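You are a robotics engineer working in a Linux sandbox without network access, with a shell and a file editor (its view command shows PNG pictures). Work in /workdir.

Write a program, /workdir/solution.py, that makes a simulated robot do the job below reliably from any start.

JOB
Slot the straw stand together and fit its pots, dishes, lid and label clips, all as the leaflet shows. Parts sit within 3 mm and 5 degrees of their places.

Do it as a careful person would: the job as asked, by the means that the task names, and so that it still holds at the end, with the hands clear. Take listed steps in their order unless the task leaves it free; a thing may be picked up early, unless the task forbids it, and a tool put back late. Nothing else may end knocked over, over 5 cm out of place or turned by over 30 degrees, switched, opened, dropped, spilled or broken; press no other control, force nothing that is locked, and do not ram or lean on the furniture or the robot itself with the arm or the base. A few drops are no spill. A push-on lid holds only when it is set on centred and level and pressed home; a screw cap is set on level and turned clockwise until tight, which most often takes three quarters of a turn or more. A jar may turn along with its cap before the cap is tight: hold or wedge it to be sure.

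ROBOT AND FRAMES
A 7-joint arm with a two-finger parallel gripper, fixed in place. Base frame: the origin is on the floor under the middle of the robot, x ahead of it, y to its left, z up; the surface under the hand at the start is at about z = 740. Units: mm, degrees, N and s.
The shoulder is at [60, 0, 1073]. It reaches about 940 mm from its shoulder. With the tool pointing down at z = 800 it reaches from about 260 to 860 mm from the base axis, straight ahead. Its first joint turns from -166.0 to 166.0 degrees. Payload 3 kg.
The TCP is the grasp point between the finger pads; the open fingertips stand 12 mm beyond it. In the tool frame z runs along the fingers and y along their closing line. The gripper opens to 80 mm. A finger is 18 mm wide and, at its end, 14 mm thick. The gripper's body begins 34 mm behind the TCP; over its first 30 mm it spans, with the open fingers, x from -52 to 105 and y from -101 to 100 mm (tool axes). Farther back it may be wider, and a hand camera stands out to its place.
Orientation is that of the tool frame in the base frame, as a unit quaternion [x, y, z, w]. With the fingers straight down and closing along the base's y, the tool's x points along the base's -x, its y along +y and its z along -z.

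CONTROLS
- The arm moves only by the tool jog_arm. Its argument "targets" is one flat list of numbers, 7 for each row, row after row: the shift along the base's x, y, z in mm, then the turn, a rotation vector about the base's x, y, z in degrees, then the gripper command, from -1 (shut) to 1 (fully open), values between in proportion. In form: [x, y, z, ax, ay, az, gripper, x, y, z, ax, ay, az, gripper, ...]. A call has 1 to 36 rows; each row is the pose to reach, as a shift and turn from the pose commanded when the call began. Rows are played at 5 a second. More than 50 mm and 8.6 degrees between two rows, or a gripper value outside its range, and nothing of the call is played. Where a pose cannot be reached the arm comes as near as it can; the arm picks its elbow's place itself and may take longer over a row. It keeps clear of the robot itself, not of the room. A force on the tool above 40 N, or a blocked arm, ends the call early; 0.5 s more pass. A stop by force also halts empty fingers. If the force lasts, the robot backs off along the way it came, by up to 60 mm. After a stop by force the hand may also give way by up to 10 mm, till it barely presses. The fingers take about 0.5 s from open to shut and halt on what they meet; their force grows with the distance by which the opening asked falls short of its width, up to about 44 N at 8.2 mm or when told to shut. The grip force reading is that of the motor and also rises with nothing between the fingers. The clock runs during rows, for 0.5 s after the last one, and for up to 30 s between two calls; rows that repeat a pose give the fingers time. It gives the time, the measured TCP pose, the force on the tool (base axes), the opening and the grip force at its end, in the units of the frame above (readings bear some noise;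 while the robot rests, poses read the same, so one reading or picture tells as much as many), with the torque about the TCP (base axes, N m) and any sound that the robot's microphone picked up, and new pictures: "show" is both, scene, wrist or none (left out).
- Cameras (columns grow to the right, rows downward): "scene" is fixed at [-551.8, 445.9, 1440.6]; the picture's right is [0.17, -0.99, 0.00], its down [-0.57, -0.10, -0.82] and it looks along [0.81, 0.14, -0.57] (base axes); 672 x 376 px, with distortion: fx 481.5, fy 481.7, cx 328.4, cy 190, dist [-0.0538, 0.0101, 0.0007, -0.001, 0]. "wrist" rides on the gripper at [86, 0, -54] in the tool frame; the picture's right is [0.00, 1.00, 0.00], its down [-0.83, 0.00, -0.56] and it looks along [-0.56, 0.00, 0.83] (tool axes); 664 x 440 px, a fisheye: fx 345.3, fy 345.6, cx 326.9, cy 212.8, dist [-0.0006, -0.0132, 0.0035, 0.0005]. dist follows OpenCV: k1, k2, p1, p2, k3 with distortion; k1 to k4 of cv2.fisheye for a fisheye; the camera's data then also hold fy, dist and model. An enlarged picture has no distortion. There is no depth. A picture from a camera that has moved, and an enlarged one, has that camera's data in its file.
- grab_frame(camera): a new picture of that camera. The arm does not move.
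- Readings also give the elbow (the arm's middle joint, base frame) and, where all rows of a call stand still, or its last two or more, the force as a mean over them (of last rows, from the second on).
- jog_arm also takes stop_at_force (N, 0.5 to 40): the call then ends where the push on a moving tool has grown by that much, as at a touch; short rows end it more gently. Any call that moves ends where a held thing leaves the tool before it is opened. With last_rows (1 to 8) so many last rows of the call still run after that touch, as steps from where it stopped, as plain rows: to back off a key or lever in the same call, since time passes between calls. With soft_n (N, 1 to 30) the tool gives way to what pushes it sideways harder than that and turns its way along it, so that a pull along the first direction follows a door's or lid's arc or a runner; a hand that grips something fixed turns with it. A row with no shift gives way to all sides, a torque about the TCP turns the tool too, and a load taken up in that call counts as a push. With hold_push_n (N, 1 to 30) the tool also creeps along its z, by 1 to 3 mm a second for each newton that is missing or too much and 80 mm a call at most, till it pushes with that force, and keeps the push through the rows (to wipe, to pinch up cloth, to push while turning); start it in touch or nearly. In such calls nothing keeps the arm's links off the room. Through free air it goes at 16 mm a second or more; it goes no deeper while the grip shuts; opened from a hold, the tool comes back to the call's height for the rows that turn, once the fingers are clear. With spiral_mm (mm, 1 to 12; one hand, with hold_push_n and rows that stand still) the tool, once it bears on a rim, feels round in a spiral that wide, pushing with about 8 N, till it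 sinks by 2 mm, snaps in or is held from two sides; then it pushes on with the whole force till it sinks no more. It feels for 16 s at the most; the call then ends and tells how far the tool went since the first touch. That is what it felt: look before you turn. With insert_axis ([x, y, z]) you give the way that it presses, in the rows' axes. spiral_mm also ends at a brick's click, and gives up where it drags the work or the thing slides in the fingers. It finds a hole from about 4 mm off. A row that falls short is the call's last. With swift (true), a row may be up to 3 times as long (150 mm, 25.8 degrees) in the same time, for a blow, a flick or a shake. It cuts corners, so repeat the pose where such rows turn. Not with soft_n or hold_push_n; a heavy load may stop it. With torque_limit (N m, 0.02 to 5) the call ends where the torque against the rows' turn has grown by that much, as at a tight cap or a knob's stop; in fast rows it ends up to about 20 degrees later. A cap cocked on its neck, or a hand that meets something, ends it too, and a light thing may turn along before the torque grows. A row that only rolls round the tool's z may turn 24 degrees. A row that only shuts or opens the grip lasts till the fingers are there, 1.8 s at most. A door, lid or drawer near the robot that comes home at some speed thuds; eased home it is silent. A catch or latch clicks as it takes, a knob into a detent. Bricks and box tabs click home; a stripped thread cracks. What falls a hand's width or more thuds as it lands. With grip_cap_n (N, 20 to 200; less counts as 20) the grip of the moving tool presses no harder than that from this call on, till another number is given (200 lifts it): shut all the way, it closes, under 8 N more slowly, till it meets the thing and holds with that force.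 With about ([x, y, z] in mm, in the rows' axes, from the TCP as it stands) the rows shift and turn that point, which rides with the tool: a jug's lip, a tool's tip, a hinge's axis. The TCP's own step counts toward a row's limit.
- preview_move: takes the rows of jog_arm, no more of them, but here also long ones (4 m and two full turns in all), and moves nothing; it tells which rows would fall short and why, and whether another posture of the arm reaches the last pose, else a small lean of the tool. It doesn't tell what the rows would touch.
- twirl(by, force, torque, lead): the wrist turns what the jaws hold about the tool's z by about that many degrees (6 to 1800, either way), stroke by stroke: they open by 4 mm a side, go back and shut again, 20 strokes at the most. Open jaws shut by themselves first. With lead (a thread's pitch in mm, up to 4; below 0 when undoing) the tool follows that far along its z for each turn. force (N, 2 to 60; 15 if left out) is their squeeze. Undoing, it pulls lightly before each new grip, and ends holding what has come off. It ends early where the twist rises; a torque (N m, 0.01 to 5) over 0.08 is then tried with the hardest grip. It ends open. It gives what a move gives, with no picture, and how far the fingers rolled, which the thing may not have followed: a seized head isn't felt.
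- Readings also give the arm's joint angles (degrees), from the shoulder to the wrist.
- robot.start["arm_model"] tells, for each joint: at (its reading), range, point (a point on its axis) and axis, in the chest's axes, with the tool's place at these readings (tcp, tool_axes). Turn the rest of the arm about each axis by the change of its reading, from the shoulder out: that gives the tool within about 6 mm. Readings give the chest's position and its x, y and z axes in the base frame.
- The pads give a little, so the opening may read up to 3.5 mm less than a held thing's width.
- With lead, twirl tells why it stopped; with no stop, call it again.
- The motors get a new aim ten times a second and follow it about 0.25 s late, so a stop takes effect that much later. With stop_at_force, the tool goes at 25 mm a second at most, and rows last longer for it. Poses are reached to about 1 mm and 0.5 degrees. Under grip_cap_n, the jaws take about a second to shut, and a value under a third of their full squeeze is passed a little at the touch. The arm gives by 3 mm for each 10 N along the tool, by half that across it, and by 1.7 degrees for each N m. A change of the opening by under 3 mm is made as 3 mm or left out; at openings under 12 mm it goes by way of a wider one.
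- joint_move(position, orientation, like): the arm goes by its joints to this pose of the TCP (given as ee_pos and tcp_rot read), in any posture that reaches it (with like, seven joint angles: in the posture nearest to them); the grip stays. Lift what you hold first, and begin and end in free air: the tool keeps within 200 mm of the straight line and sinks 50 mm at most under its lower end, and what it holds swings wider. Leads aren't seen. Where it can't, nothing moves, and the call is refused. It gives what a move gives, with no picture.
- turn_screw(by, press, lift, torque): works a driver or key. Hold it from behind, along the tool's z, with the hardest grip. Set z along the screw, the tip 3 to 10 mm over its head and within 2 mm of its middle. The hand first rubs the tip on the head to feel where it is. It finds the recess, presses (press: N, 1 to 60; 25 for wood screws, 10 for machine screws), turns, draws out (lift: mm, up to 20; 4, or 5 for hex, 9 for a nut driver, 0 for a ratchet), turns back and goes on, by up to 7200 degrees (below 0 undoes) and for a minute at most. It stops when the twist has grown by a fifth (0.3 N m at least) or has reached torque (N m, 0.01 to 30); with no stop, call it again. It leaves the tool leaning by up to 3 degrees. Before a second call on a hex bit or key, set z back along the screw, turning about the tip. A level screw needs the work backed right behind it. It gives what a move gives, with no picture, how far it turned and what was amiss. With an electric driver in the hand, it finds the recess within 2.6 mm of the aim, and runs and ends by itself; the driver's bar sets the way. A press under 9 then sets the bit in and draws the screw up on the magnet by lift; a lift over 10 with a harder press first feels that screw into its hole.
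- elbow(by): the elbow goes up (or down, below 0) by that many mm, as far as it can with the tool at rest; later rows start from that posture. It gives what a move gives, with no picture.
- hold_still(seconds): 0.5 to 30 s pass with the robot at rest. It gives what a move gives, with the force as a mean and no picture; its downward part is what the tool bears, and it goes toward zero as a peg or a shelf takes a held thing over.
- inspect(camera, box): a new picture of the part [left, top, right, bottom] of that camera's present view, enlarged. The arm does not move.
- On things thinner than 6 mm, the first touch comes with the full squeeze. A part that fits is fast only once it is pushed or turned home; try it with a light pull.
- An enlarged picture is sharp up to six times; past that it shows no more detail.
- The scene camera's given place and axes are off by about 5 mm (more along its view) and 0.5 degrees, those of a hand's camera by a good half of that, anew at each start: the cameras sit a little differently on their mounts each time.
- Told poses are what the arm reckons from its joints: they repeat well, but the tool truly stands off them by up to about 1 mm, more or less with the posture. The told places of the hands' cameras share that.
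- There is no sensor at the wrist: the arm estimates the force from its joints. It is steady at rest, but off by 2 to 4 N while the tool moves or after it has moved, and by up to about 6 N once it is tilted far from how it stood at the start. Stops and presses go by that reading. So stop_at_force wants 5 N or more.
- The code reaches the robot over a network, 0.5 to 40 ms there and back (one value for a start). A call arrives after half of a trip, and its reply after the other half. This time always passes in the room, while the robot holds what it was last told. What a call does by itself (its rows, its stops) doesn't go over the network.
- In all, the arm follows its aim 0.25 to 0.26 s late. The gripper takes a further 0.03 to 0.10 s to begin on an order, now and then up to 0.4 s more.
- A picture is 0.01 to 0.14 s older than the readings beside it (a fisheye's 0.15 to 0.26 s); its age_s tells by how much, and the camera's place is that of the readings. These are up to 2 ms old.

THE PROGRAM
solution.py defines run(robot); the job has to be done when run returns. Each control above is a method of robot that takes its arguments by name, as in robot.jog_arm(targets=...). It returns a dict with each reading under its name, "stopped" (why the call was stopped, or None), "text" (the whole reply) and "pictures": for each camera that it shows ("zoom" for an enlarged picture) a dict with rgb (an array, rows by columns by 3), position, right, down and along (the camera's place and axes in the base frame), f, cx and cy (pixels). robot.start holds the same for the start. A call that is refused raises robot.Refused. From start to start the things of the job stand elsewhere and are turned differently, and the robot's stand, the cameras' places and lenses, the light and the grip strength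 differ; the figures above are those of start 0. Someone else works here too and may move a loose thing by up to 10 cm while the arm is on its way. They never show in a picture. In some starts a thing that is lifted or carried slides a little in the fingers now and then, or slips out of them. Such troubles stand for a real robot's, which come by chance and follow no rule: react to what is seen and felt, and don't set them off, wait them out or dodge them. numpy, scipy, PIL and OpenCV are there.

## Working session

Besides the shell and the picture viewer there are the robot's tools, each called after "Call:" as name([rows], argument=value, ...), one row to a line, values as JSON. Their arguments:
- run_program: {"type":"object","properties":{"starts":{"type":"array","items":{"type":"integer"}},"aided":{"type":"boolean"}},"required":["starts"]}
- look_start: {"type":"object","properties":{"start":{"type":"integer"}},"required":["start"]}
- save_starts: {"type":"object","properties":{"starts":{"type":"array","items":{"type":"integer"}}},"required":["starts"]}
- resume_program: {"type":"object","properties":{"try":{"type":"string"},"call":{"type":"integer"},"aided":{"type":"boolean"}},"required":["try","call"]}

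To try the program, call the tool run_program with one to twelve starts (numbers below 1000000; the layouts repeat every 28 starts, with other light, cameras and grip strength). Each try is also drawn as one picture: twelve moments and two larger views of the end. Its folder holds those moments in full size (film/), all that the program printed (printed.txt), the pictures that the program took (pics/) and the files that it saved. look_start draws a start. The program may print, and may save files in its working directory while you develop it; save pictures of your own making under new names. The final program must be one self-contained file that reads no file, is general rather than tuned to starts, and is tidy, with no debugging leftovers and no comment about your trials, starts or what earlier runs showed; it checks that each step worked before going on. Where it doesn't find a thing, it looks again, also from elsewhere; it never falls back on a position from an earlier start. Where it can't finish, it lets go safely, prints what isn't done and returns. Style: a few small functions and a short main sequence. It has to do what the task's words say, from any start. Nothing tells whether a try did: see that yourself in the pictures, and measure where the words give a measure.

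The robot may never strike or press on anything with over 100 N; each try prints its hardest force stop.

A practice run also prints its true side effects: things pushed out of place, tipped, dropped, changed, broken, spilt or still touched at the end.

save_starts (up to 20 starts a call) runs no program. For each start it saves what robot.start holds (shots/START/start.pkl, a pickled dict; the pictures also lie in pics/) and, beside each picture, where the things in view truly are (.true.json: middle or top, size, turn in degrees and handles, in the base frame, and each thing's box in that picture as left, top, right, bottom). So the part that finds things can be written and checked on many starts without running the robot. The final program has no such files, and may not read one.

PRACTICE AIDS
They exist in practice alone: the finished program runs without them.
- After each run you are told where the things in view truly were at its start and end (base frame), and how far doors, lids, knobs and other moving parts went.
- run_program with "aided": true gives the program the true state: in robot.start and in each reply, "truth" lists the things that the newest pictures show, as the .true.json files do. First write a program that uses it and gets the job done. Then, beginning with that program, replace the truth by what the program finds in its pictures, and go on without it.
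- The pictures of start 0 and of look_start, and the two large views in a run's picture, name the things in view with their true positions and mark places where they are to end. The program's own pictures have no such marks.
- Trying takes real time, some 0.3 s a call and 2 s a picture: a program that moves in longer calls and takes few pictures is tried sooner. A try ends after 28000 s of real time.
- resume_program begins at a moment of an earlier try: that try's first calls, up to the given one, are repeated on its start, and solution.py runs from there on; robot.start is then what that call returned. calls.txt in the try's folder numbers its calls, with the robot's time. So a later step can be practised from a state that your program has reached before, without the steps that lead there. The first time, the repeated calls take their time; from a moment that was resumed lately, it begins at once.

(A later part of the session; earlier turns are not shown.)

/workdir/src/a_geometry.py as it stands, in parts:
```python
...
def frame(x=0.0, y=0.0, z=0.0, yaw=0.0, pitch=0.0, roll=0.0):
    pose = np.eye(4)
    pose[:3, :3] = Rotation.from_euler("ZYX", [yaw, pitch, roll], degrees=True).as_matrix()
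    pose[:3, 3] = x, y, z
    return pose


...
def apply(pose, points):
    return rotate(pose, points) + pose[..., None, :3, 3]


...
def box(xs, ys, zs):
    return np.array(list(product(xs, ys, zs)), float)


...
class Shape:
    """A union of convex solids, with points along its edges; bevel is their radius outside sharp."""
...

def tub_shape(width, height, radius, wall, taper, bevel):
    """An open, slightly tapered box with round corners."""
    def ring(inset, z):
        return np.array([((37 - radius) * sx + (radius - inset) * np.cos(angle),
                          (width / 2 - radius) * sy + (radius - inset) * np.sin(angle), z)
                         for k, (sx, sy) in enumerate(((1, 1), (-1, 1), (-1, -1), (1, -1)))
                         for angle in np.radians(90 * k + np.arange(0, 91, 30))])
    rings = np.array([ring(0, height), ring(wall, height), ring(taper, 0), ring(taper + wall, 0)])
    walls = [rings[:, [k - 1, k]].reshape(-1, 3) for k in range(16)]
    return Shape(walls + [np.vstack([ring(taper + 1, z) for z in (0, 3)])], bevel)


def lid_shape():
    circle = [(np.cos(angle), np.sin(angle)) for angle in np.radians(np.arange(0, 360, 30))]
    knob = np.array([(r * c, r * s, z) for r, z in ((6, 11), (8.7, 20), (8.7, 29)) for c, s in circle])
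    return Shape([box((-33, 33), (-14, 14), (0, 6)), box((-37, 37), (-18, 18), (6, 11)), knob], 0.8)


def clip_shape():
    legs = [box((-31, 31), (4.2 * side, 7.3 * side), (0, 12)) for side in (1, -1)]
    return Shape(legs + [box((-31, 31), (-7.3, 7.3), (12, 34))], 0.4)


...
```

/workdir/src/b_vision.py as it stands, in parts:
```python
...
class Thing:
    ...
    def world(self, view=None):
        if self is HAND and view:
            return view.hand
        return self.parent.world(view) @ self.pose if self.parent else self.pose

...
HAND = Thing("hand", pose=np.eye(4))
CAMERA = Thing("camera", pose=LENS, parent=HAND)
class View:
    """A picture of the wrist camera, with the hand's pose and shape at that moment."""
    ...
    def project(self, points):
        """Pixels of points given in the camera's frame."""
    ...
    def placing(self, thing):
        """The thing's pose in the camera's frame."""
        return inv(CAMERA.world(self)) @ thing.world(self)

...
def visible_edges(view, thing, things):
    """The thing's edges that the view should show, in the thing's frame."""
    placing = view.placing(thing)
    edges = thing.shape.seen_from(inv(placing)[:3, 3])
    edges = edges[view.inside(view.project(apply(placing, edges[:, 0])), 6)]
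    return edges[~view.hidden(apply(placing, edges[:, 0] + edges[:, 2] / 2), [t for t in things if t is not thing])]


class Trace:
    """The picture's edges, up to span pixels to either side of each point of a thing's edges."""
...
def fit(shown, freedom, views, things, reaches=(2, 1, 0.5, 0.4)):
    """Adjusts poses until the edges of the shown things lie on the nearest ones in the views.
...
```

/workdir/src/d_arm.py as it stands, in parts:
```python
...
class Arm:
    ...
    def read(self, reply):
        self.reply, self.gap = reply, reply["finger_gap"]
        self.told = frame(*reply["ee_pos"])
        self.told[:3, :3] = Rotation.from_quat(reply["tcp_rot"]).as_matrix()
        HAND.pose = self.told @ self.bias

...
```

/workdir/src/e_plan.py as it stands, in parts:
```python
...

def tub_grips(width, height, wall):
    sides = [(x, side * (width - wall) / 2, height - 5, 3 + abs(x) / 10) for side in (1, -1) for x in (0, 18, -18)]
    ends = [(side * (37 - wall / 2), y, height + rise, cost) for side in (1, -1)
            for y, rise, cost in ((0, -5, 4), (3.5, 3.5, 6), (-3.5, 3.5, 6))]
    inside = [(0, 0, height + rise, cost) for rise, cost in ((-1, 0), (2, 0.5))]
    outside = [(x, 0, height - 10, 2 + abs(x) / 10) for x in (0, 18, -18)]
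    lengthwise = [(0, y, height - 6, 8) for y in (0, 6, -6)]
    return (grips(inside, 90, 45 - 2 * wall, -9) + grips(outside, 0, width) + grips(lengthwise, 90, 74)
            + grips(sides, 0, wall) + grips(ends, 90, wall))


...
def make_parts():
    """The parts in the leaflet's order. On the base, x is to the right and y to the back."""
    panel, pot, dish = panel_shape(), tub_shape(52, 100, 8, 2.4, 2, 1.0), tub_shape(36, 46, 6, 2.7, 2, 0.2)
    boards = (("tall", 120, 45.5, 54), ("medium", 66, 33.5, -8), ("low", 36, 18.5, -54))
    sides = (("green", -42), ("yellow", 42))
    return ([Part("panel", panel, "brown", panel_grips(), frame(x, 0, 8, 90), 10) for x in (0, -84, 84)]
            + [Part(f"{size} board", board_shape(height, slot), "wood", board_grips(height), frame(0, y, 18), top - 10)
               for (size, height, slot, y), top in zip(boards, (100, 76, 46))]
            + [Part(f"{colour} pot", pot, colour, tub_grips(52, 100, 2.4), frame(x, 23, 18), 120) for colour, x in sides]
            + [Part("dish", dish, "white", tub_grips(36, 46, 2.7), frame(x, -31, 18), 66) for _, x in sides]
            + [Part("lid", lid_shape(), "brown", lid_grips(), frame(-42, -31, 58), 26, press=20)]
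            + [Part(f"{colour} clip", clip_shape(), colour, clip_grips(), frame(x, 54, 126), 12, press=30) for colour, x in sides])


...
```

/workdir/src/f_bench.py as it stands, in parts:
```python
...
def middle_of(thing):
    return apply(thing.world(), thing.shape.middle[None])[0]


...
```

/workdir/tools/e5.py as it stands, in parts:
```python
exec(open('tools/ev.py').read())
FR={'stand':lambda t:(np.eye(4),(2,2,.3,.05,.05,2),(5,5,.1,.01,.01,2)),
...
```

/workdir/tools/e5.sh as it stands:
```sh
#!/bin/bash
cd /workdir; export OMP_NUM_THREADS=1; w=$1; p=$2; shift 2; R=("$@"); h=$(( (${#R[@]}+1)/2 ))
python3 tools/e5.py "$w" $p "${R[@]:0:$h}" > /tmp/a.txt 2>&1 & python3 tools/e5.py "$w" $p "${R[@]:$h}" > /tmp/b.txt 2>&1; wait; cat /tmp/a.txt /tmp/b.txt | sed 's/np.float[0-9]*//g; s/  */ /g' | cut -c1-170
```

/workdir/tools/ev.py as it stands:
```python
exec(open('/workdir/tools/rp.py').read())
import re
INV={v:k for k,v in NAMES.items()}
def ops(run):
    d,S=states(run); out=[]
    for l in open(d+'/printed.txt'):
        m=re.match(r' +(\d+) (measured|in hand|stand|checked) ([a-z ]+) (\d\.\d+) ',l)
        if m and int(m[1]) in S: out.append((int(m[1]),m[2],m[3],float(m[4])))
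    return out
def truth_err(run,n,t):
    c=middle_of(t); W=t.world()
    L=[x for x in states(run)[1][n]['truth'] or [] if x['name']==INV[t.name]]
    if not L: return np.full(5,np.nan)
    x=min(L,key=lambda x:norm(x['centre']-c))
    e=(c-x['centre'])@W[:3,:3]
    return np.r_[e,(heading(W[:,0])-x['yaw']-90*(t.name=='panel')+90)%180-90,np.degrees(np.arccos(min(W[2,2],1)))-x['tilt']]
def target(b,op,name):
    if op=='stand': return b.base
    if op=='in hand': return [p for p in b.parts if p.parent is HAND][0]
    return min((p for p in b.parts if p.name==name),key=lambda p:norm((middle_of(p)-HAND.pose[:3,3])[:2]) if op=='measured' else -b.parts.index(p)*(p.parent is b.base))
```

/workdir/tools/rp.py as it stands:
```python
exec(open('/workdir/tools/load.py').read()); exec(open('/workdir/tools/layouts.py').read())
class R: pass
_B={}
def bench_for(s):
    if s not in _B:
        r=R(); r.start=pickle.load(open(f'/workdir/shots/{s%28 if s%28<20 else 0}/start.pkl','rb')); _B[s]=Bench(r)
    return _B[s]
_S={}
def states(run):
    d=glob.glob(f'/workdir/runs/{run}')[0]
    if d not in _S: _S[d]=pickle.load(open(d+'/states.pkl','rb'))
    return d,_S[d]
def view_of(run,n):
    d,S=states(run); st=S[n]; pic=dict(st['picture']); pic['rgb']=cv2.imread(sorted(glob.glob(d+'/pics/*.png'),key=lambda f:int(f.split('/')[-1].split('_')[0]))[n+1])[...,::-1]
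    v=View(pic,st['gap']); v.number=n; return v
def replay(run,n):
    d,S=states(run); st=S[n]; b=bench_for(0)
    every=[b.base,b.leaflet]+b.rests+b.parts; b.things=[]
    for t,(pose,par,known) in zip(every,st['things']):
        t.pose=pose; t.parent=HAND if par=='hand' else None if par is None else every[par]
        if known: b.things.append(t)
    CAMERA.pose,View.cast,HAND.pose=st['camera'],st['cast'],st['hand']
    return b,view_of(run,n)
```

```bash
cd /workdir; cat > tools/v1.py <<'E'
exec(open('tools/ev.py').read())
# usage: v1.py name op out run...   montage of crops with overlays after fit
name,op,out=sys.argv[1:4]; tiles=[]
for run in sys.argv[4:]:
    O=[o for o in ops(run) if o[1]==op and name in o[2]]
    for n,_,nm,sh in O[-1:]:
        b,v=replay(run,n); t=target(b,op,nm)
        px=v.project(apply(v.placing(t),t.shape.corners)); c=(px.min(0)+px.max(0))/2; h=np.ptp(px,axis=0).max()/2+15
        up=480/(2*h)
        raw=np.clip(v.rgb*(235/np.percentile(v.rgb,99.5)),0,255).astype(np.uint8)[...,::-1]
        M=np.array([[up,0,240-up*c[0]],[0,up,240-up*c[1]]]); im=cv2.warpAffine(raw,M,(480,480),flags=cv2.INTER_CUBIC)
        for q in v.project(apply(v.placing(t),visible_edges(v,t,b.things)[:,0])):
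            cv2.circle(im,tuple(int(round(16*x)) for x in M[:,:2]@q+M[:,2]),14,(0,0,255),-1,cv2.LINE_AA,4)
        cv2.putText(im,f'{run} {n}',(5,15),0,.5,(255,0,0)); tiles.append(im)
while len(tiles)%3: tiles.append(np.zeros_like(tiles[0]))
cv2.imwrite(out,np.vstack([np.hstack(tiles[k:k+3]) for k in range(0,len(tiles),3)]))
E
python3 tools/v1.py lid measured /tmp/m1.png 013_start9 013_start7 013_start10; python3 tools/v1.py lid "in hand" /tmp/m2.png 013_start9 013_start7 013_start10; python3 -c "
import cv2,numpy as np
cv2.imwrite('/tmp/m.png',np.vstack([cv2.imread('/tmp/m1.png'),cv2.imread('/tmp/m2.png')]))"
```

```text
(no output)
```

View /tmp/m.png

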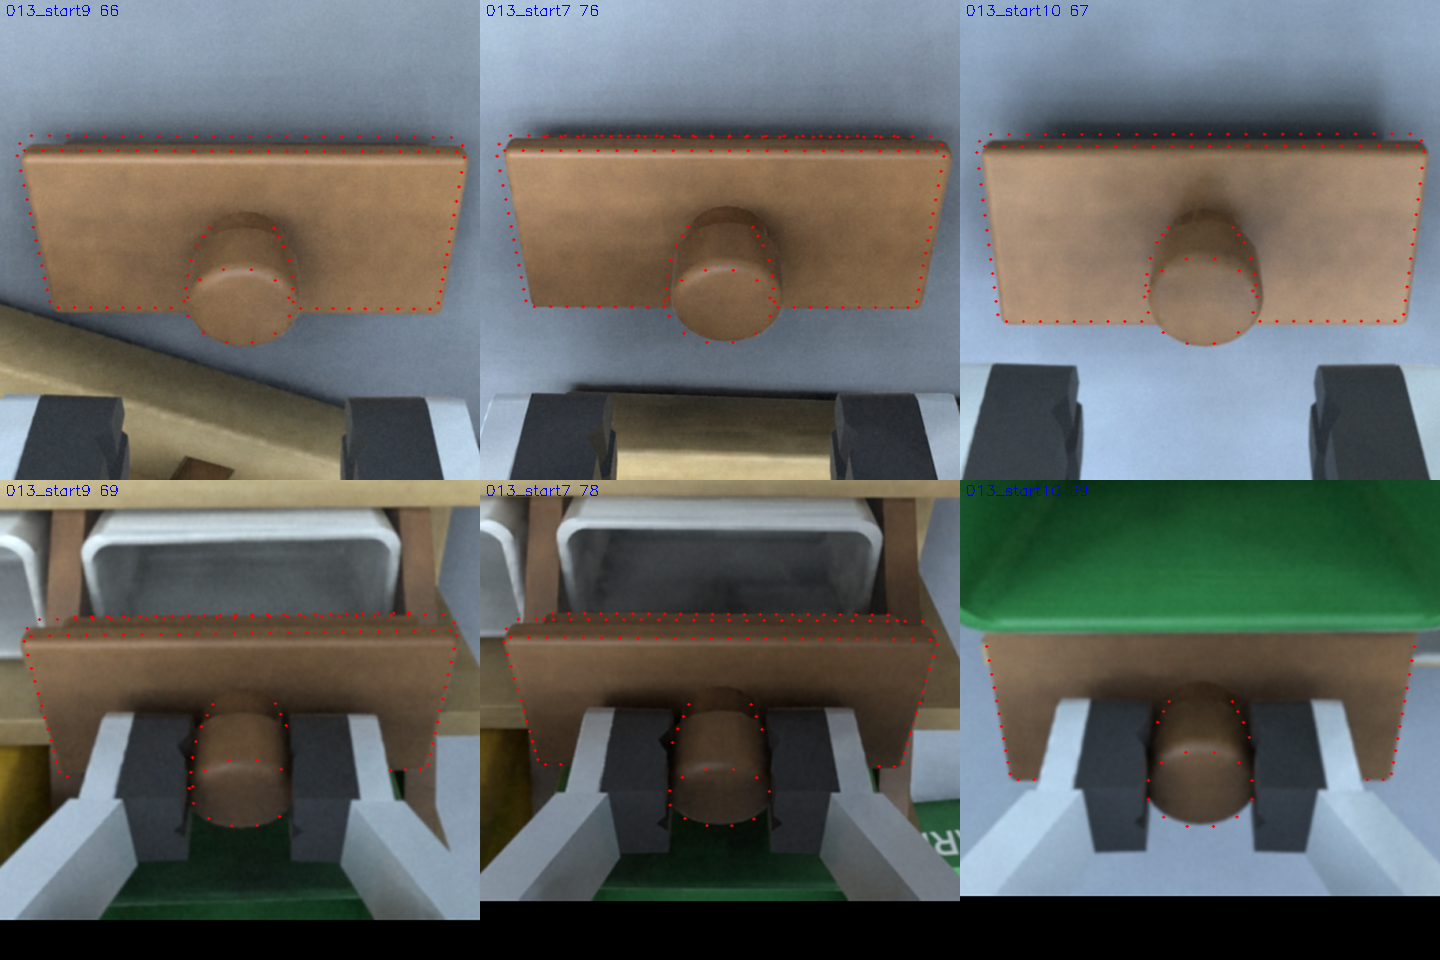

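```bash
cd /workdir; cat > tools/v2.py <<'E'
exec(open('tools/ev.py').read())
def lid(p):
    circle = [(np.cos(a), np.sin(a)) for a in np.radians(np.arange(0, 360, 15))]
    neck = np.array([(r * c, r * s, z) for r, z in ((p['rn'], p['zt']), (p['rn'], p['zk'])) for c, s in circle])
    knob = np.array([(r * c, r * s, z) for r, z in ((p['rk'], p['zk']), (p['rk'], p['top'])) for c, s in circle])
    return Shape([box((-p['px'], p['px']), (-p['py'], p['py']), (0, p['zb'])), box((-p['x'], p['x']), (-p['y'], p['y']), (p['zb'], p['zt'])), neck, knob], p['b'])
def dish(p): 
    global tub_half
    return tub_shape(p['w'],p['h'],p['r'],p['wall'],p['taper'],p['b'])
kind=sys.argv[1]
if kind=='lid': make,P=lid,dict(x=36.7,y=17.7,zb=8,zt=11,px=32,py=13.5,rn=6,rk=8.9,zk=20,top=29,b=0.8)
else: make,P=dish,dict(w=36,h=46,r=6,wall=2.7,taper=2,b=0.2)
cases=[]
for run in sys.argv[2:]:
    for n,op,nm,sh in ops(run):
        if nm==kind and op in('measured','in hand') and sh>.7: cases.append([run,n,op,None])
print(len(cases))
V={}
def value(p,refit_=False):
    s=make(p); tot=[]
    for c in cases:
        run,n,op,pose=c
        if (run,n) not in V: V[run,n]=view_of(run,n)
        d,S=states(run); st=S[n]; b=bench_for(0); every=[b.base,b.leaflet]+b.rests+b.parts; b.things=[]
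        for t,(ps,par,known) in zip(every,st['things']):
            t.pose=ps; t.parent=HAND if par=='hand' else None if par is None else every[par]
            if known: b.things.append(t)
        CAMERA.pose,View.cast,HAND.pose=st['camera'],st['cast'],st['hand']; v=V[run,n]
        t=target(b,op,kind); t.shape=s
        if pose is not None: t.pose=pose
        fr=(inv(t.pose),(1,.4,1,.5,1,.5)) if op=='in hand' else (inv(t.world())@frame(*middle_of(t)),(2,2,.3,.1,.1,2))
        near=[x for x in b.things if norm(middle_of(x)-middle_of(t))<130 and op=='in hand']
        fit([t],{t:fr},[v],near,(2,1,.5,.4) if refit_ else (.5,))
        if refit_: c[3]=t.pose
        m=Trace(v,t,visible_edges(v,t,near),8)
        tot.append(((m.strength>.04)*np.exp(-.5*(m.offsets/(.3*m.scale[:,None]))**2)).max(1).mean())
    return np.mean(tot)
best=value(P,True); print(best)
for it,st in enumerate((1,.5,.5,.25)):
    for k in P:
        for sg in (1,-1):
            moved=False
            while True:
                Q=dict(P); Q[k]=round(Q[k]+sg*st*(.4 if k in('b','wall') else 1),2)
                try: v=value(Q)
                except Exception as e: break
                if v>best+.002: best,P,moved=v,Q,True
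                else: break
            if moved: break
    best=value(P,True); print(round(best,3),P,flush=True)
E
export OMP_NUM_THREADS=1; (timeout 560 python3 tools/v2.py lid 013_start{7,9,10,15} > /tmp/a.txt 2>&1 &  timeout 560 python3 tools/v2.py dish 013_start{7,9,10} > /tmp/b.txt 2>&1; wait); cat /tmp/a.txt /tmp/b.txt
```

```text
14
0.6989295991971777
0.807 {'x': 36.7, 'y': 17.7, 'zb': 8, 'zt': 12, 'px': 33, 'py': 13.5, 'rn': 7, 'rk': 7.9, 'zk': 20, 'top': 29, 'b': 0.8}
0.856 {'x': 36.7, 'y': 18.2, 'zb': 8, 'zt': 12, 'px': 33, 'py': 13.5, 'rn': 7, 'rk': 7.9, 'zk': 20, 'top': 29, 'b': 1.0}
0.866 {'x': 36.7, 'y': 18.2, 'zb': 8.5, 'zt': 12, 'px': 33, 'py': 13.5, 'rn': 7, 'rk': 7.9, 'zk': 19.5, 'top': 29, 'b': 1.0}
0.879 {'x': 36.7, 'y': 18.2, 'zb': 8.25, 'zt': 12, 'px': 33, 'py': 13.5, 'rn': 7, 'rk': 7.9, 'zk': 19.5, 'top': 29, 'b': 1.0}
19
0.7696897920102691
0.832 {'w': 36, 'h': 46, 'r': 5, 'wall': 3.1, 'taper': 2, 'b': 0.6}
0.837 {'w': 36, 'h': 46, 'r': 5.5, 'wall': 3.1, 'taper': 2, 'b': 0.6}
0.839 {'w': 36, 'h': 46, 'r': 5.0, 'wall': 3.1, 'taper': 2, 'b': 0.6}
0.846 {'w': 36.25, 'h': 45.75, 'r': 5.25, 'wall': 3.1, 'taper': 2, 'b': 0.6}
```

```bash
cd /workdir; grep -h -A12 "== lid" runs/013_start{7,9,10,15}/printed.txt | grep gripped | cut -c1-100; python3 - <<'E'
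import re
s=open('tools/v2.py').read()
s=s.replace("else: make,P=dish,","""elif 'pot' in kind: make,P=dish,dict(w=52,h=100,r=8,wall=2.4,taper=2,b=1.0)
elif 'clip' in kind: make,P=clip,dict(x=31,y=7.3,s=4.2,zs=12,h=34,b=.4)
else: make,P=dish,""")
s=s.replace("kind=sys.argv[1]","""def clip(p):
    legs = [box((-p['x'], p['x']), (p['s'] * side, p['y'] * side), (0, p['zs'])) for side in (1, -1)]
    return Shape(legs + [box((-p['x'], p['x']), (-p['y'], p['y']), (p['zs'], p['h']))], p['b'])
kind=sys.argv[1]""")
s=s.replace("if nm==kind and","if kind in nm and").replace("cases.append([run,n,op,None])","cases.append([run,n,op,None,nm])").replace("run,n,op,pose=c","run,n,op,pose,nm=c").replace("t=target(b,op,kind)","t=target(b,op,nm)")
open('tools/v2.py','w').write(s)
E
export OMP_NUM_THREADS=1; (timeout 560 python3 tools/v2.py pot 013_start{7,9,10} > /tmp/a.txt 2>&1 &  timeout 560 python3 tools/v2.py clip 013_start{7,9,10,15} > /tmp/b.txt 2>&1; wait); cat /tmp/a.txt /tmp/b.txt
```

```text
       gripped F [0.2, -2.6, 0.6] gap 16.8 j [43, 34, -20, 126, 27, 25, -53] 
       gripped F [-3.1, -0.3, 0.3] gap 16.6 j [3, 43, -20, 106, 24, 35, -54] 
       gripped F [-2.5, -1.0, -1.4] gap 16.8 j [38, 65, 6, 64, -10, 41, 12] 
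       gripped F [-0.7, -0.8, -1.2] gap 16.7 j [41, 74, 36, 58, -44, 50, -162] 
       gripped F [-3.2, 0.9, 1.0] gap 16.5 j [2, 38, 12, 115, -15, 28, -170] 
18
0.7344888269268769
0.803 {'w': 53, 'h': 100, 'r': 7, 'wall': 3.2, 'taper': 2, 'b': 1.4}
0.852 {'w': 52.0, 'h': 100, 'r': 7, 'wall': 3.0, 'taper': 1.5, 'b': 1.2}
0.858 {'w': 52.0, 'h': 100, 'r': 7.5, 'wall': 3.0, 'taper': 1.5, 'b': 1.2}
0.87 {'w': 52.0, 'h': 99.75, 'r': 7.5, 'wall': 3.0, 'taper': 1.25, 'b': 1.2}
24
0.8797524578486114
0.89 {'x': 31, 'y': 7.3, 's': 4.2, 'zs': 13, 'h': 34, 'b': 0.0}
0.908 {'x': 30.5, 'y': 7.3, 's': 4.2, 'zs': 12.5, 'h': 34, 'b': 0.0}
0.911 {'x': 30.5, 'y': 7.3, 's': 4.2, 'zs': 12.5, 'h': 34, 'b': -0.2}
0.912 {'x': 30.5, 'y': 7.3, 's': 4.2, 'zs': 12.5, 'h': 33.75, 'b': -0.2}
```

```bash
cd /workdir; python3 - <<'E'
s=open('src/a_geometry.py').read()
old=s[s.index("def lid_shape"):s.index("def clip_shape")]
new='''def lid_shape():
    circle = [(np.cos(angle), np.sin(angle)) for angle in np.radians(np.arange(0, 360, 22.5))]
    knob = [np.array([(r * c, r * s, z) for z in zs for c, s in circle]) for r, zs in ((7, (12, 20)), (8.6, (20, 29)))]
    return Shape([box((-33, 33), (-13.6, 13.6), (0, 8)), box((-36.8, 36.8), (-18, 18), (8, 12))] + knob, 1.0)


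'''
s=s.replace(old,new)
s=s.replace("box((-31, 31), (4.2 * side, 7.3 * side), (0, 12))","box((-30.7, 30.7), (4.2 * side, 7.3 * side), (0, 12))").replace("box((-31, 31), (-7.3, 7.3), (12, 34))], 0.4)","box((-30.7, 30.7), (-7.3, 7.3), (12, 34))])")
open('src/a_geometry.py','w').write(s)
s=open('src/e_plan.py').read()
s=s.replace("tub_shape(52, 100, 8, 2.4, 2, 1.0), tub_shape(36, 46, 6, 2.7, 2, 0.2)","tub_shape(52, 100, 7.5, 3, 1.4, 1.2), tub_shape(36, 46, 5.3, 3, 2, 0.6)")
s=s.replace("frame(-42, -31, 58), 26","frame(-42, -31, 56), 28")
open('src/e_plan.py','w').write(s)
s=open('tools/v1.py').read()
s=s.replace("        px=v.project(apply(v.placing(t),t.shape.corners))","        fr=(inv(t.pose),(1,.4,1,.5,1,.5)) if op=='in hand' else (inv(t.world())@frame(*middle_of(t)),(2,2,.3,.1,.1,2))\n        fit([t],{t:fr},[v],b.things); print(truth_err(run,n,t))\n        px=v.project(apply(v.placing(t),t.shape.corners))")
open('tools/v1.py','w').write(s)
E
grep -h -A12 "== dish\|== green pot" runs/013_start{7,9,10,15}/printed.txt | grep "==\|gripped" | cut -c1-100
python3 tools/v1.py lid measured /tmp/m1.png 013_start9 013_start7 013_start10; python3 tools/v1.py dish "in hand" /tmp/m2.png 013_start9 013_start7 013_start15; python3 -c "
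import cv2,numpy as np
cv2.imwrite('/tmp/m.png',np.vstack([cv2.imread('/tmp/m1.png'),cv2.imread('/tmp/m2.png')]))"
```

```text
     == green pot True 0.3 40.2 0.0 [ 0.  0. 99.] 0 [515.  66. 839. -63.  -0.   0.] [639.  37. 857. 
       gripped F [-0.4, -1.7, 0.7] gap 42.0 j [71, 18, -4, 135, 3, 27, 60] 
     == dish True 4.5 39.6 -20.0 [ 0.  0. 48.] 0 [465.  33. 788. -79.  -0. -20.] [587.  35. 806.  17
       gripped F [1.6, -1.1, 1.3] gap 41.6 j [73, 26, -35, 143, -21, 15, 107] 
     == dish False 15.1 2.7 -35.0 [-35.65  -3.5   49.5 ] 0 [876.  31. 789.  26.  -0. -35.] [805.  44
       gripped F [-0.9, 3.1, 9.0] gap 1.8 j [34, 80, -10, 40, 41, 32, -49] 
     == dish True 4.5 39.6 -20.0 [ 0.  0. 48.] 0 [799.  41. 788. -10.   0. -20.] [616.  28. 806.  24
       gripped F [-0.4, -0.9, 2.5] gap 41.6 j [58, 63, -22, 74, 27, 29, -1] 
     == green pot True 0.3 40.2 0.0 [ 0.  0. 99.] 0 [753.  23. 839.  70.  -0.   0.] [758. -10. 857. 
       gripped F [-1.1, 1.2, -0.1] gap 41.1 j [28, 54, -8, 71, 8, 56, -73] 
     == dish True 4.5 39.6 -20.0 [ 0.  0. 48.] 0 [663. -37. 788.  36.   0. -20.] [705. -10. 806.   8
       gripped F [-5.6, 0.3, 1.5] gap 41.1 j [-19, 42, -18, 107, 58, 25, -82] 
     == dish True 4.5 39.6 -20.0 [ 0.  0. 48.] 0 [584. -27. 788.  48.  -0. -20.] [721. -17. 806.  14
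       gripped F [-2.3, 1.0, -0.1] gap 41.1 j [-13, 33, -12, 121, 62, 22, -101] 
     == green pot True 0.3 40.2 0.0 [ 0.  0. 99.] 0 [498.  51. 839.  11.  -0.   0.] [654.  28. 857. 
       gripped F [-2.3, -0.6, 0.8] gap 41.4 j [40, 16, 11, 138, -6, 26, -6] 
     == dish True 4.5 39.6 20.0 [ 0.  0. 48.] 0 [575.  18. 788. 165.  -0.  20.] [707.  29. 806.  14.
       gripped F [-1.0, -0.9, -0.8] gap 41.3 j [21, 32, -8, 129, -43, 0, -126] 
     == dish True 4.5 39.6 20.0 [ 0.  0. 48.] 0 [819.  35. 788. 167.   0.  20.] [691.  36. 806.   7.
       gripped F [-2.0, -0.5, -3.2] gap 41.3 j [21, 66, 21, 65, -38, 35, -146] 
     == green pot True 1.4 40.2 -10.0 [  0.   0. 102.] 0 [816.  43. 842.  16.   0. -10.] [573.  42. 
       gripped F [-2.2, 0.8, 0.7] gap 42.1 j [39, 63, 5, 56, -2, 52, -17] 
     == dish False 2.3 36 5.0 [ 0.  0. 36.] 0 [589.  27. 776. -79.   0.   5.] [793.  41. 776. 139.  
       gripped F [-1.1, 1.5, 1.4] gap 35.6 j [42, 37, -15, 115, 27, 32, 58] 
     == dish True 4.5 39.6 -20.0 [ 0.  0. 48.] 0 [792.  41. 788.  49.  -0. -20.] [625.  41. 806. 166
       gripped F [-3.6, 2.0, 0.7] gap 41.9 j [34, 61, 7, 69, 16, 38, -65] 
     == dish True 8.4 39.6 -25.0 [ 0.  0. 48.] 0 [853.  31. 788.  36.   0. -25.] [650.  48. 806. 159
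       gripped F [-1.1, 2.0, 0.7] gap 42.1 j [28, 77, 2, 42, 19, 43, -50] 
     == dish False 2.0 36 0.0 [ 0.  0. 36.] 0 [556.  26. 776.  93.  -0.   0.] [560.  26. 776.  64.  
       gripped F [-1.9, 0.0, 2.0] gap 35.6 j [21, 32, 5, 124, -6, 24, -89] 
     == dish True 4.5 39.6 -20.0 [ 0.  0. 48.] 0 [562.  26. 788. 154.  -0. -20.] [651.  48. 806. 159
       gripped F [-3.1, -0.9, 1.5] gap 42.1 j [8, 38, 18, 109, -4, 53, -154] 
[-0.17 -0.02  0.53 -0.39  0.  ]
[0.93 0.03 0.48 0.23 0.01]
[-0.7   0.99  0.45 -0.06  0.01]
[ 0.15 -0.21  0.58 -0.8   0.79]
[-0.44  1.51  0.13  0.07  0.74]
[ 0.34  1.37  0.36 -0.5   0.73]
```

View /tmp/m.png

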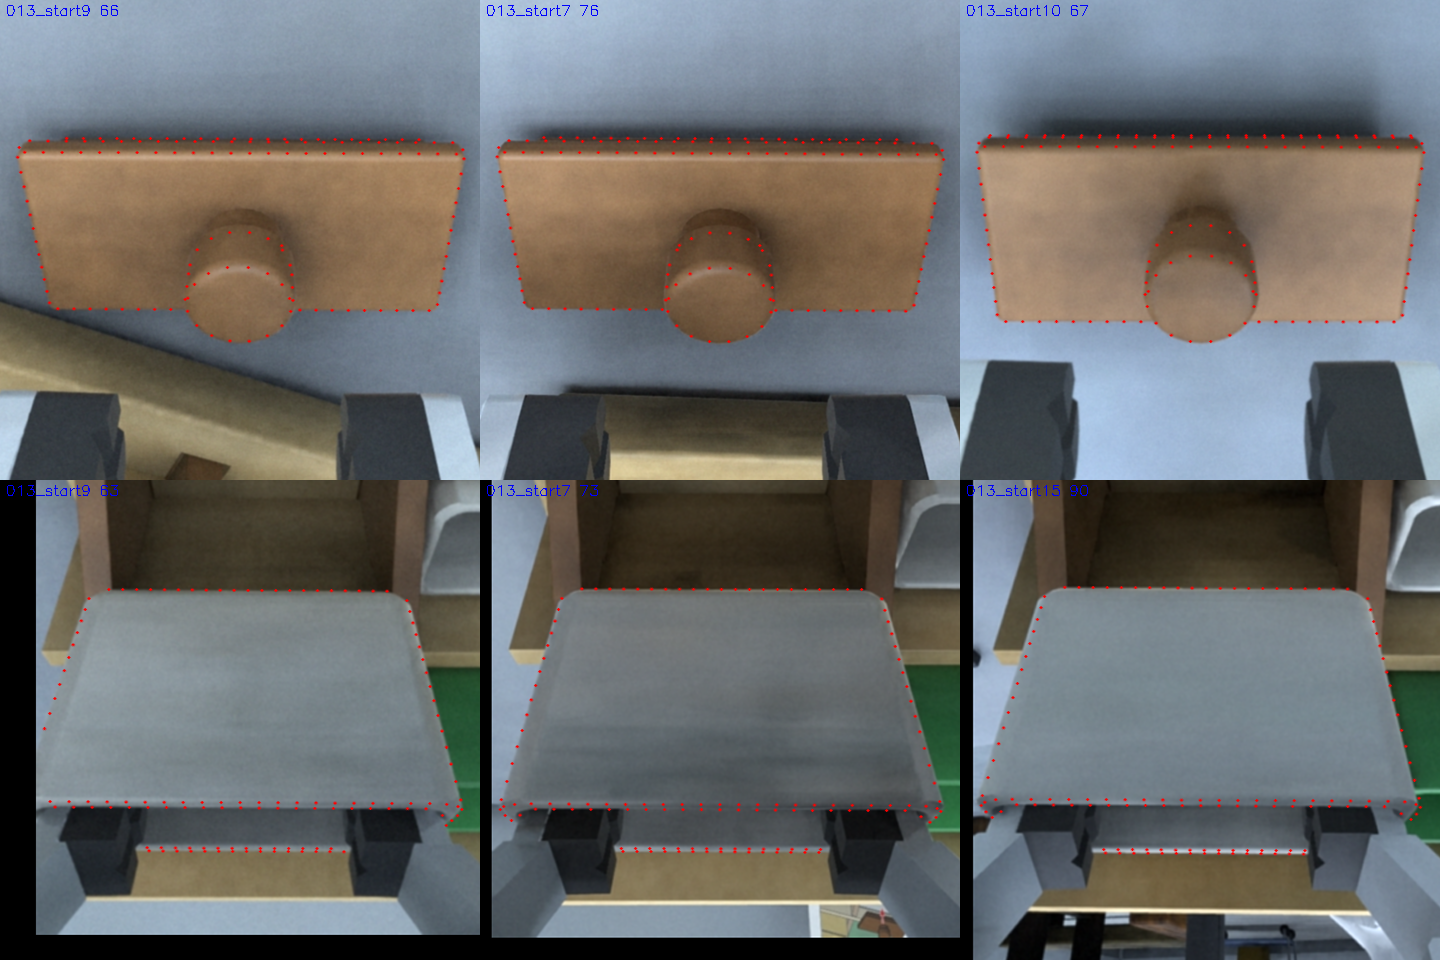

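```bash
cd /workdir; sed -i "s/dict(w=36,h=46,r=6,wall=2.7,taper=2,b=0.2)/dict(w=36,h=46,r=5.5,wall=3,taper=float(os.environ.get('TP',2)),b=0.8)/; 1s/^/import os\n/" tools/v2.py; export OMP_NUM_THREADS=1; (TP=1.0 timeout 560 python3 tools/v2.py dish 013_start{7,9,10,15} > /tmp/a.txt 2>&1 &  TP=0.3 timeout 560 python3 tools/v2.py dish 013_start{7,9,10,15} > /tmp/b.txt 2>&1; wait); cat /tmp/a.txt /tmp/b.txt; python3 - <<'E'
exec(open('/workdir/tools/ev.py').read())
v=view_of('013_start15',90); im=np.clip(v.rgb*(235/np.percentile(v.rgb,99.5)),0,255).astype(np.uint8)[...,::-1]
v=view_of('013_start7',73); im2=np.clip(v.rgb*(235/np.percentile(v.rgb,99.5)),0,255).astype(np.uint8)[...,::-1]
print(im.shape); cv2.imwrite('/tmp/m.png',np.hstack([im,im2]))
E
```

```text
34
0.7738264016024017
0.809 {'w': 36, 'h': 46, 'r': 5.5, 'wall': 3, 'taper': 2.0, 'b': 0.4}
0.819 {'w': 36, 'h': 46, 'r': 5.0, 'wall': 3, 'taper': 2.0, 'b': 0.4}
0.82 {'w': 36, 'h': 46, 'r': 5.0, 'wall': 3, 'taper': 2.0, 'b': 0.4}
0.821 {'w': 36, 'h': 46, 'r': 5.0, 'wall': 3, 'taper': 2.0, 'b': 0.5}
34
0.729371313585322
0.735 {'w': 36, 'h': 46, 'r': 6.5, 'wall': 3, 'taper': 0.3, 'b': 0.8}
0.763 {'w': 36, 'h': 46, 'r': 6.0, 'wall': 3, 'taper': 0.8, 'b': 0.8}
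0.774 {'w': 36, 'h': 46, 'r': 6.5, 'wall': 3, 'taper': 1.3, 'b': 0.8}
0.786 {'w': 36, 'h': 45.75, 'r': 6.25, 'wall': 3, 'taper': 1.3, 'b': 0.8}
(664, 664, 3)
```

View /tmp/m.png

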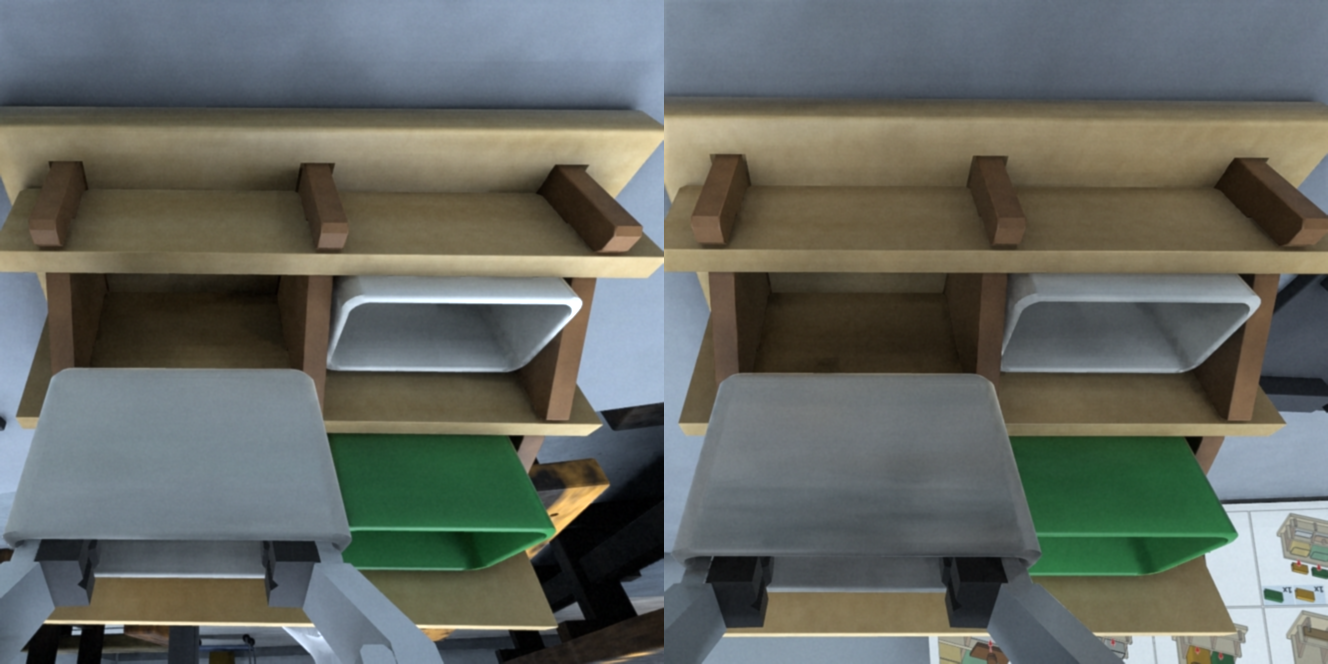

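```bash
cd /workdir; python3 - <<'E'
s=open('tools/v2.py').read()
old=s[s.index("def dish(p)"):s.index("def clip(p)")]
new='''def dish(p):
    def ring(ix,iy,r,z):
        return np.array([((p['x']-ix-r) * sx + r * np.cos(a), (p['w']/2-iy-r) * sy + r * np.sin(a), z)
                         for k, (sx, sy) in enumerate(((1, 1), (-1, 1), (-1, -1), (1, -1))) for a in np.radians(90 * k + np.arange(0, 91, 30))])
    w=p['wall']; rings = np.array([ring(0,0,p['r'],p['h']), ring(w,w,max(p['r']-w,1),p['h']), ring(p['tx'],p['ty'],p['rb'],0), ring(p['tx']+w,p['ty']+w,max(p['rb']-w,1),0)])
    walls = [rings[:, [k - 1, k]].reshape(-1, 3) for k in range(16)]
    return Shape(walls + [np.vstack([ring(p['tx']+1,p['ty']+1,max(p['rb']-1,1), z) for z in (0, 3)])], p['b'])
'''
s=s.replace(old,new)
s=s.replace("dict(w=52,h=100,r=8,wall=2.4,taper=2,b=1.0)","dict(tx=1.4,ty=1.4,rb=6,x=37,w=52,h=100,r=7.5,wall=3,b=1.2)")
s=s.replace("dict(w=36,h=46,r=5.5,wall=3,taper=float(os.environ.get('TP',2)),b=0.8)","dict(ty=1.5,tx=1.5,rb=4,x=37,w=36,h=46,r=5.5,wall=3,b=0.7)")
s=s.replace("(1,.5,.5,.25)","(.5,.5,.5,.25)")
open('tools/v2.py','w').write(s)
E
export OMP_NUM_THREADS=1; (timeout 570 python3 tools/v2.py dish 013_start{7,9,10,15} > /tmp/a.txt 2>&1 &  timeout 570 python3 tools/v2.py pot 013_start{7,9,10,15} > /tmp/b.txt 2>&1; wait); cat /tmp/a.txt /tmp/b.txt
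```

```text
34
0.8022782061930077
0.821 {'ty': 2.0, 'tx': 1.0, 'rb': 4, 'x': 37, 'w': 36, 'h': 46, 'r': 5.5, 'wall': 3, 'b': 0.5}
0.827 {'ty': 2.5, 'tx': 1.0, 'rb': 4, 'x': 37, 'w': 36, 'h': 46, 'r': 5.5, 'wall': 3, 'b': 0.5}
0.828 {'ty': 2.5, 'tx': 1.0, 'rb': 4, 'x': 37, 'w': 36, 'h': 46, 'r': 5.5, 'wall': 3, 'b': 0.5}
0.833 {'ty': 2.5, 'tx': 1.25, 'rb': 4, 'x': 37, 'w': 36, 'h': 46, 'r': 5.5, 'wall': 3, 'b': 0.6}
24
0.8513523188810087
0.867 {'tx': 1.4, 'ty': 1.9, 'rb': 6, 'x': 37, 'w': 52, 'h': 100, 'r': 8.0, 'wall': 3, 'b': 1.2}
0.872 {'tx': 1.4, 'ty': 1.9, 'rb': 5.5, 'x': 37, 'w': 52, 'h': 100, 'r': 8.0, 'wall': 3, 'b': 1.2}
0.872 {'tx': 1.4, 'ty': 1.9, 'rb': 5.5, 'x': 37, 'w': 52, 'h': 100, 'r': 8.0, 'wall': 3, 'b': 1.2}
0.874 {'tx': 1.4, 'ty': 1.9, 'rb': 5.75, 'x': 37, 'w': 52, 'h': 100, 'r': 8.0, 'wall': 3, 'b': 1.2}
```

```bash
cd /workdir; python3 - <<'E'
s=open('src/a_geometry.py').read()
old=s[s.index("def tub_shape"):s.index("def lid_shape")]
new='''def tub_shape(width, height, radius, bevel):
    """An open, slightly tapered box with round corners and a wall of 3 mm."""
    def ring(inset, z):
        low = 1 - z / height
        half, round_by = np.array([37 - 1.3 * low, width / 2 - 2.1 * low]) - inset, max(radius - 1.8 * low - inset, 1)
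        return np.array([(*(half - round_by) * signs + round_by * np.array([np.cos(angle), np.sin(angle)]), z)
                         for k, signs in enumerate(((1, 1), (-1, 1), (-1, -1), (1, -1)))
                         for angle in np.radians(90 * k + np.arange(0, 91, 30))])
    rings = np.array([ring(inset, z) for inset in (0, 3) for z in (0, height)])
    walls = [rings[:, [k - 1, k]].reshape(-1, 3) for k in range(16)]
    return Shape(walls + [np.vstack([ring(1, 0), ring(1, 3)])], bevel)


'''
s=s.replace(old,new)
open('src/a_geometry.py','w').write(s)
s=open('src/e_plan.py').read()
s=s.replace("tub_shape(52, 100, 7.5, 3, 1.4, 1.2), tub_shape(36, 46, 5.3, 3, 2, 0.6)","tub_shape(52, 100, 7.8, 1.2), tub_shape(36, 46, 5.5, 0.6)")
s=s.replace("def tub_grips(width, height, wall):\n","def tub_grips(width, height, wall=3):\n").replace("tub_grips(52, 100, 2.4)","tub_grips(52, 100)").replace("tub_grips(36, 46, 2.7)","tub_grips(36, 46)").replace("45 - 2 * wall, -9","40, -9")
open('src/e_plan.py','w').write(s)
E
tools/e5.sh "stand,in hand,measured,checked" 0 013_start{1,7,3,9,10,15}
```

```text
start1 27 measured panel 0.73 [ 7.1 -0.1 -10. -0.2 -9. ] -> [ 2.8 0. -9.8 -0.7 -9. ] [[(5.1), 55], [(3.5), 52], [(1.4), 57]]
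start1 50 checked low board 0.93 [ 0.2 -0.1 0. 0.4 0. ] -> [0.3 0.5 0.4 0.5 3.4] [[(2.4), 112]]
start1 69 measured dish 0.17 [ 9.1 67.5 -4.4 -6.4 -54. ] -> [ 15.3 64.6 -4.4 0.3 -54. ] [[(6.2), 3], [(-0.0), 9]]
start7 69 measured dish 1.00 [-0.5 1.9 -0.1 0.2 0. ] -> [-0.5 2.2 0.5 -0.2 0. ] [[(1.0), 84]]
start7 82 in hand green clip 1.00 [ 0.1 0.6 -0.2 0.2 0.5] -> [-1.1 0.7 0.4 0.6 2.8] [[(2.2), 50], [(-0.0), 53]]
start3 14 measured panel 1.00 [-0.8 -1.5 -0.4 0.4 0. ] -> [-0.9 -2. -0.4 0.4 0. ] [[(0.5), 117]]
start3 15 in hand panel 0.98 [-1.4 1.4 0.2 -0. 0.2] -> [-2.3 1.3 -0. -0.1 0.3] [[(2.2), 74]]
start3 15 stand base 0.99 [-2. -1.6 0. 0. 0. ] -> [-2.5 -1.9 -0.1 0. 0. ] [[(0.5), 186]]
start3 18 in hand panel 0.94 [ 0.3 0.6 -1.4 -0. -4. ] -> [-2.6 0.5 -0.3 0.1 0.4] [[(7.2), 49], [(0.2), 61]]
start3 19 in hand panel 0.98 [-1.4 0.7 -0.1 0.1 -3.8] -> [-2.2 0.2 -0.2 0.3 0.1] [[(2.9), 52], [(0.7), 59]]
start3 20 in hand panel 0.98 [-0.5 0.6 -1. 0. -4.1] -> [-2.4 0.5 -0.8 0.2 0.8] [[(9.0), 47], [(0.2), 62]]
start3 21 in hand panel 0.94 [-1.2 0.7 -0.4 0.1 -4.1] -> [-2.7 0.5 -0.7 0.1 0.3] [[(8.2), 48], [(0.6), 63]]
start3 24 in hand panel 0.99 [ 6.2 1.2 -0.1 -0.3 0. ] -> [ 0.7 1.8 -2. -0.1 0.8] [[(14.8), 37], [(0.0), 63]]
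start3 25 in hand panel 0.99 [ 3.1 1.9 -3.4 0.5 3. ] -> [ 0.1 2.1 -0.7 0.8 0.5] [[(3.8), 47], [(0.9), 56]]
start3 27 in hand panel 0.93 [ 3.2 1.7 -2.9 0.1 3.7] -> [ 3. 1.8 -2.4 0.2 3.6] [[(1.0), 49]]
start3 28 in hand panel 1.00 [ 3.4 2. -2. 0.1 4. ] -> [-0.2 2.1 -0.8 0.1 -0.6] [[(2.7), 51], [(0.2), 58]]
start3 29 in hand panel 1.00 [ 3.3 2.3 -1.6 0.3 4.7] -> [ 0.6 2.3 -1.6 0.3 0.6] [[(2.7), 50], [(0.2), 58]]
start3 40 in hand panel 1.00 [ 4.5 0.9 0.3 -0.2 -0.1] -> [ 2.2 2.1 -3.5 0.1 1.6] [[(15.5), 35], [(0.3), 58]]
start3 42 in hand panel 1.00 [ 2.6 2.2 -2.1 -0.2 4.9] -> [ 0.2 2.2 -1.7 -0.2 0. ] [[(3.7), 50], [(0.4), 57]]
start3 44 in hand panel 1.00 [ 2.6 2. -2.2 0.1 4.8] -> [-0.2 1.9 -0.7 0.1 0. ] [[(3.5), 49], [(-0.1), 58]]
241 fits 20 bad 0.16 s each
start9 31 in hand tall board 0.99 [ 1. 1.5 0.9 0.2 -0.3] -> [ 2. -0.3 2.1 -0.8 1.2] [[(8.0), 74], [(1.7), 69]]
start9 58 in hand dish 1.00 [-0.2 1.2 -0.3 -1.8 0. ] -> [ 0. 0.8 0.1 -1.7 0. ] [[(0.7), 61]]
start10 57 in hand dish 0.87 [-0. 0.4 0.9 -0.1 -0.9] -> [ 0.3 -2.3 2.6 -0. 5.4] [[(2.0), 45], [(0.9), 41]]
start15 20 in hand panel 0.90 [ 0.1 1. -0.5 -0.6 -4.2] -> [ 0.1 1. -3.9 -0.6 -2.5] [[(7.1), 71], [(0.8), 78]]
325 fits 4 bad 0.21 s each
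```

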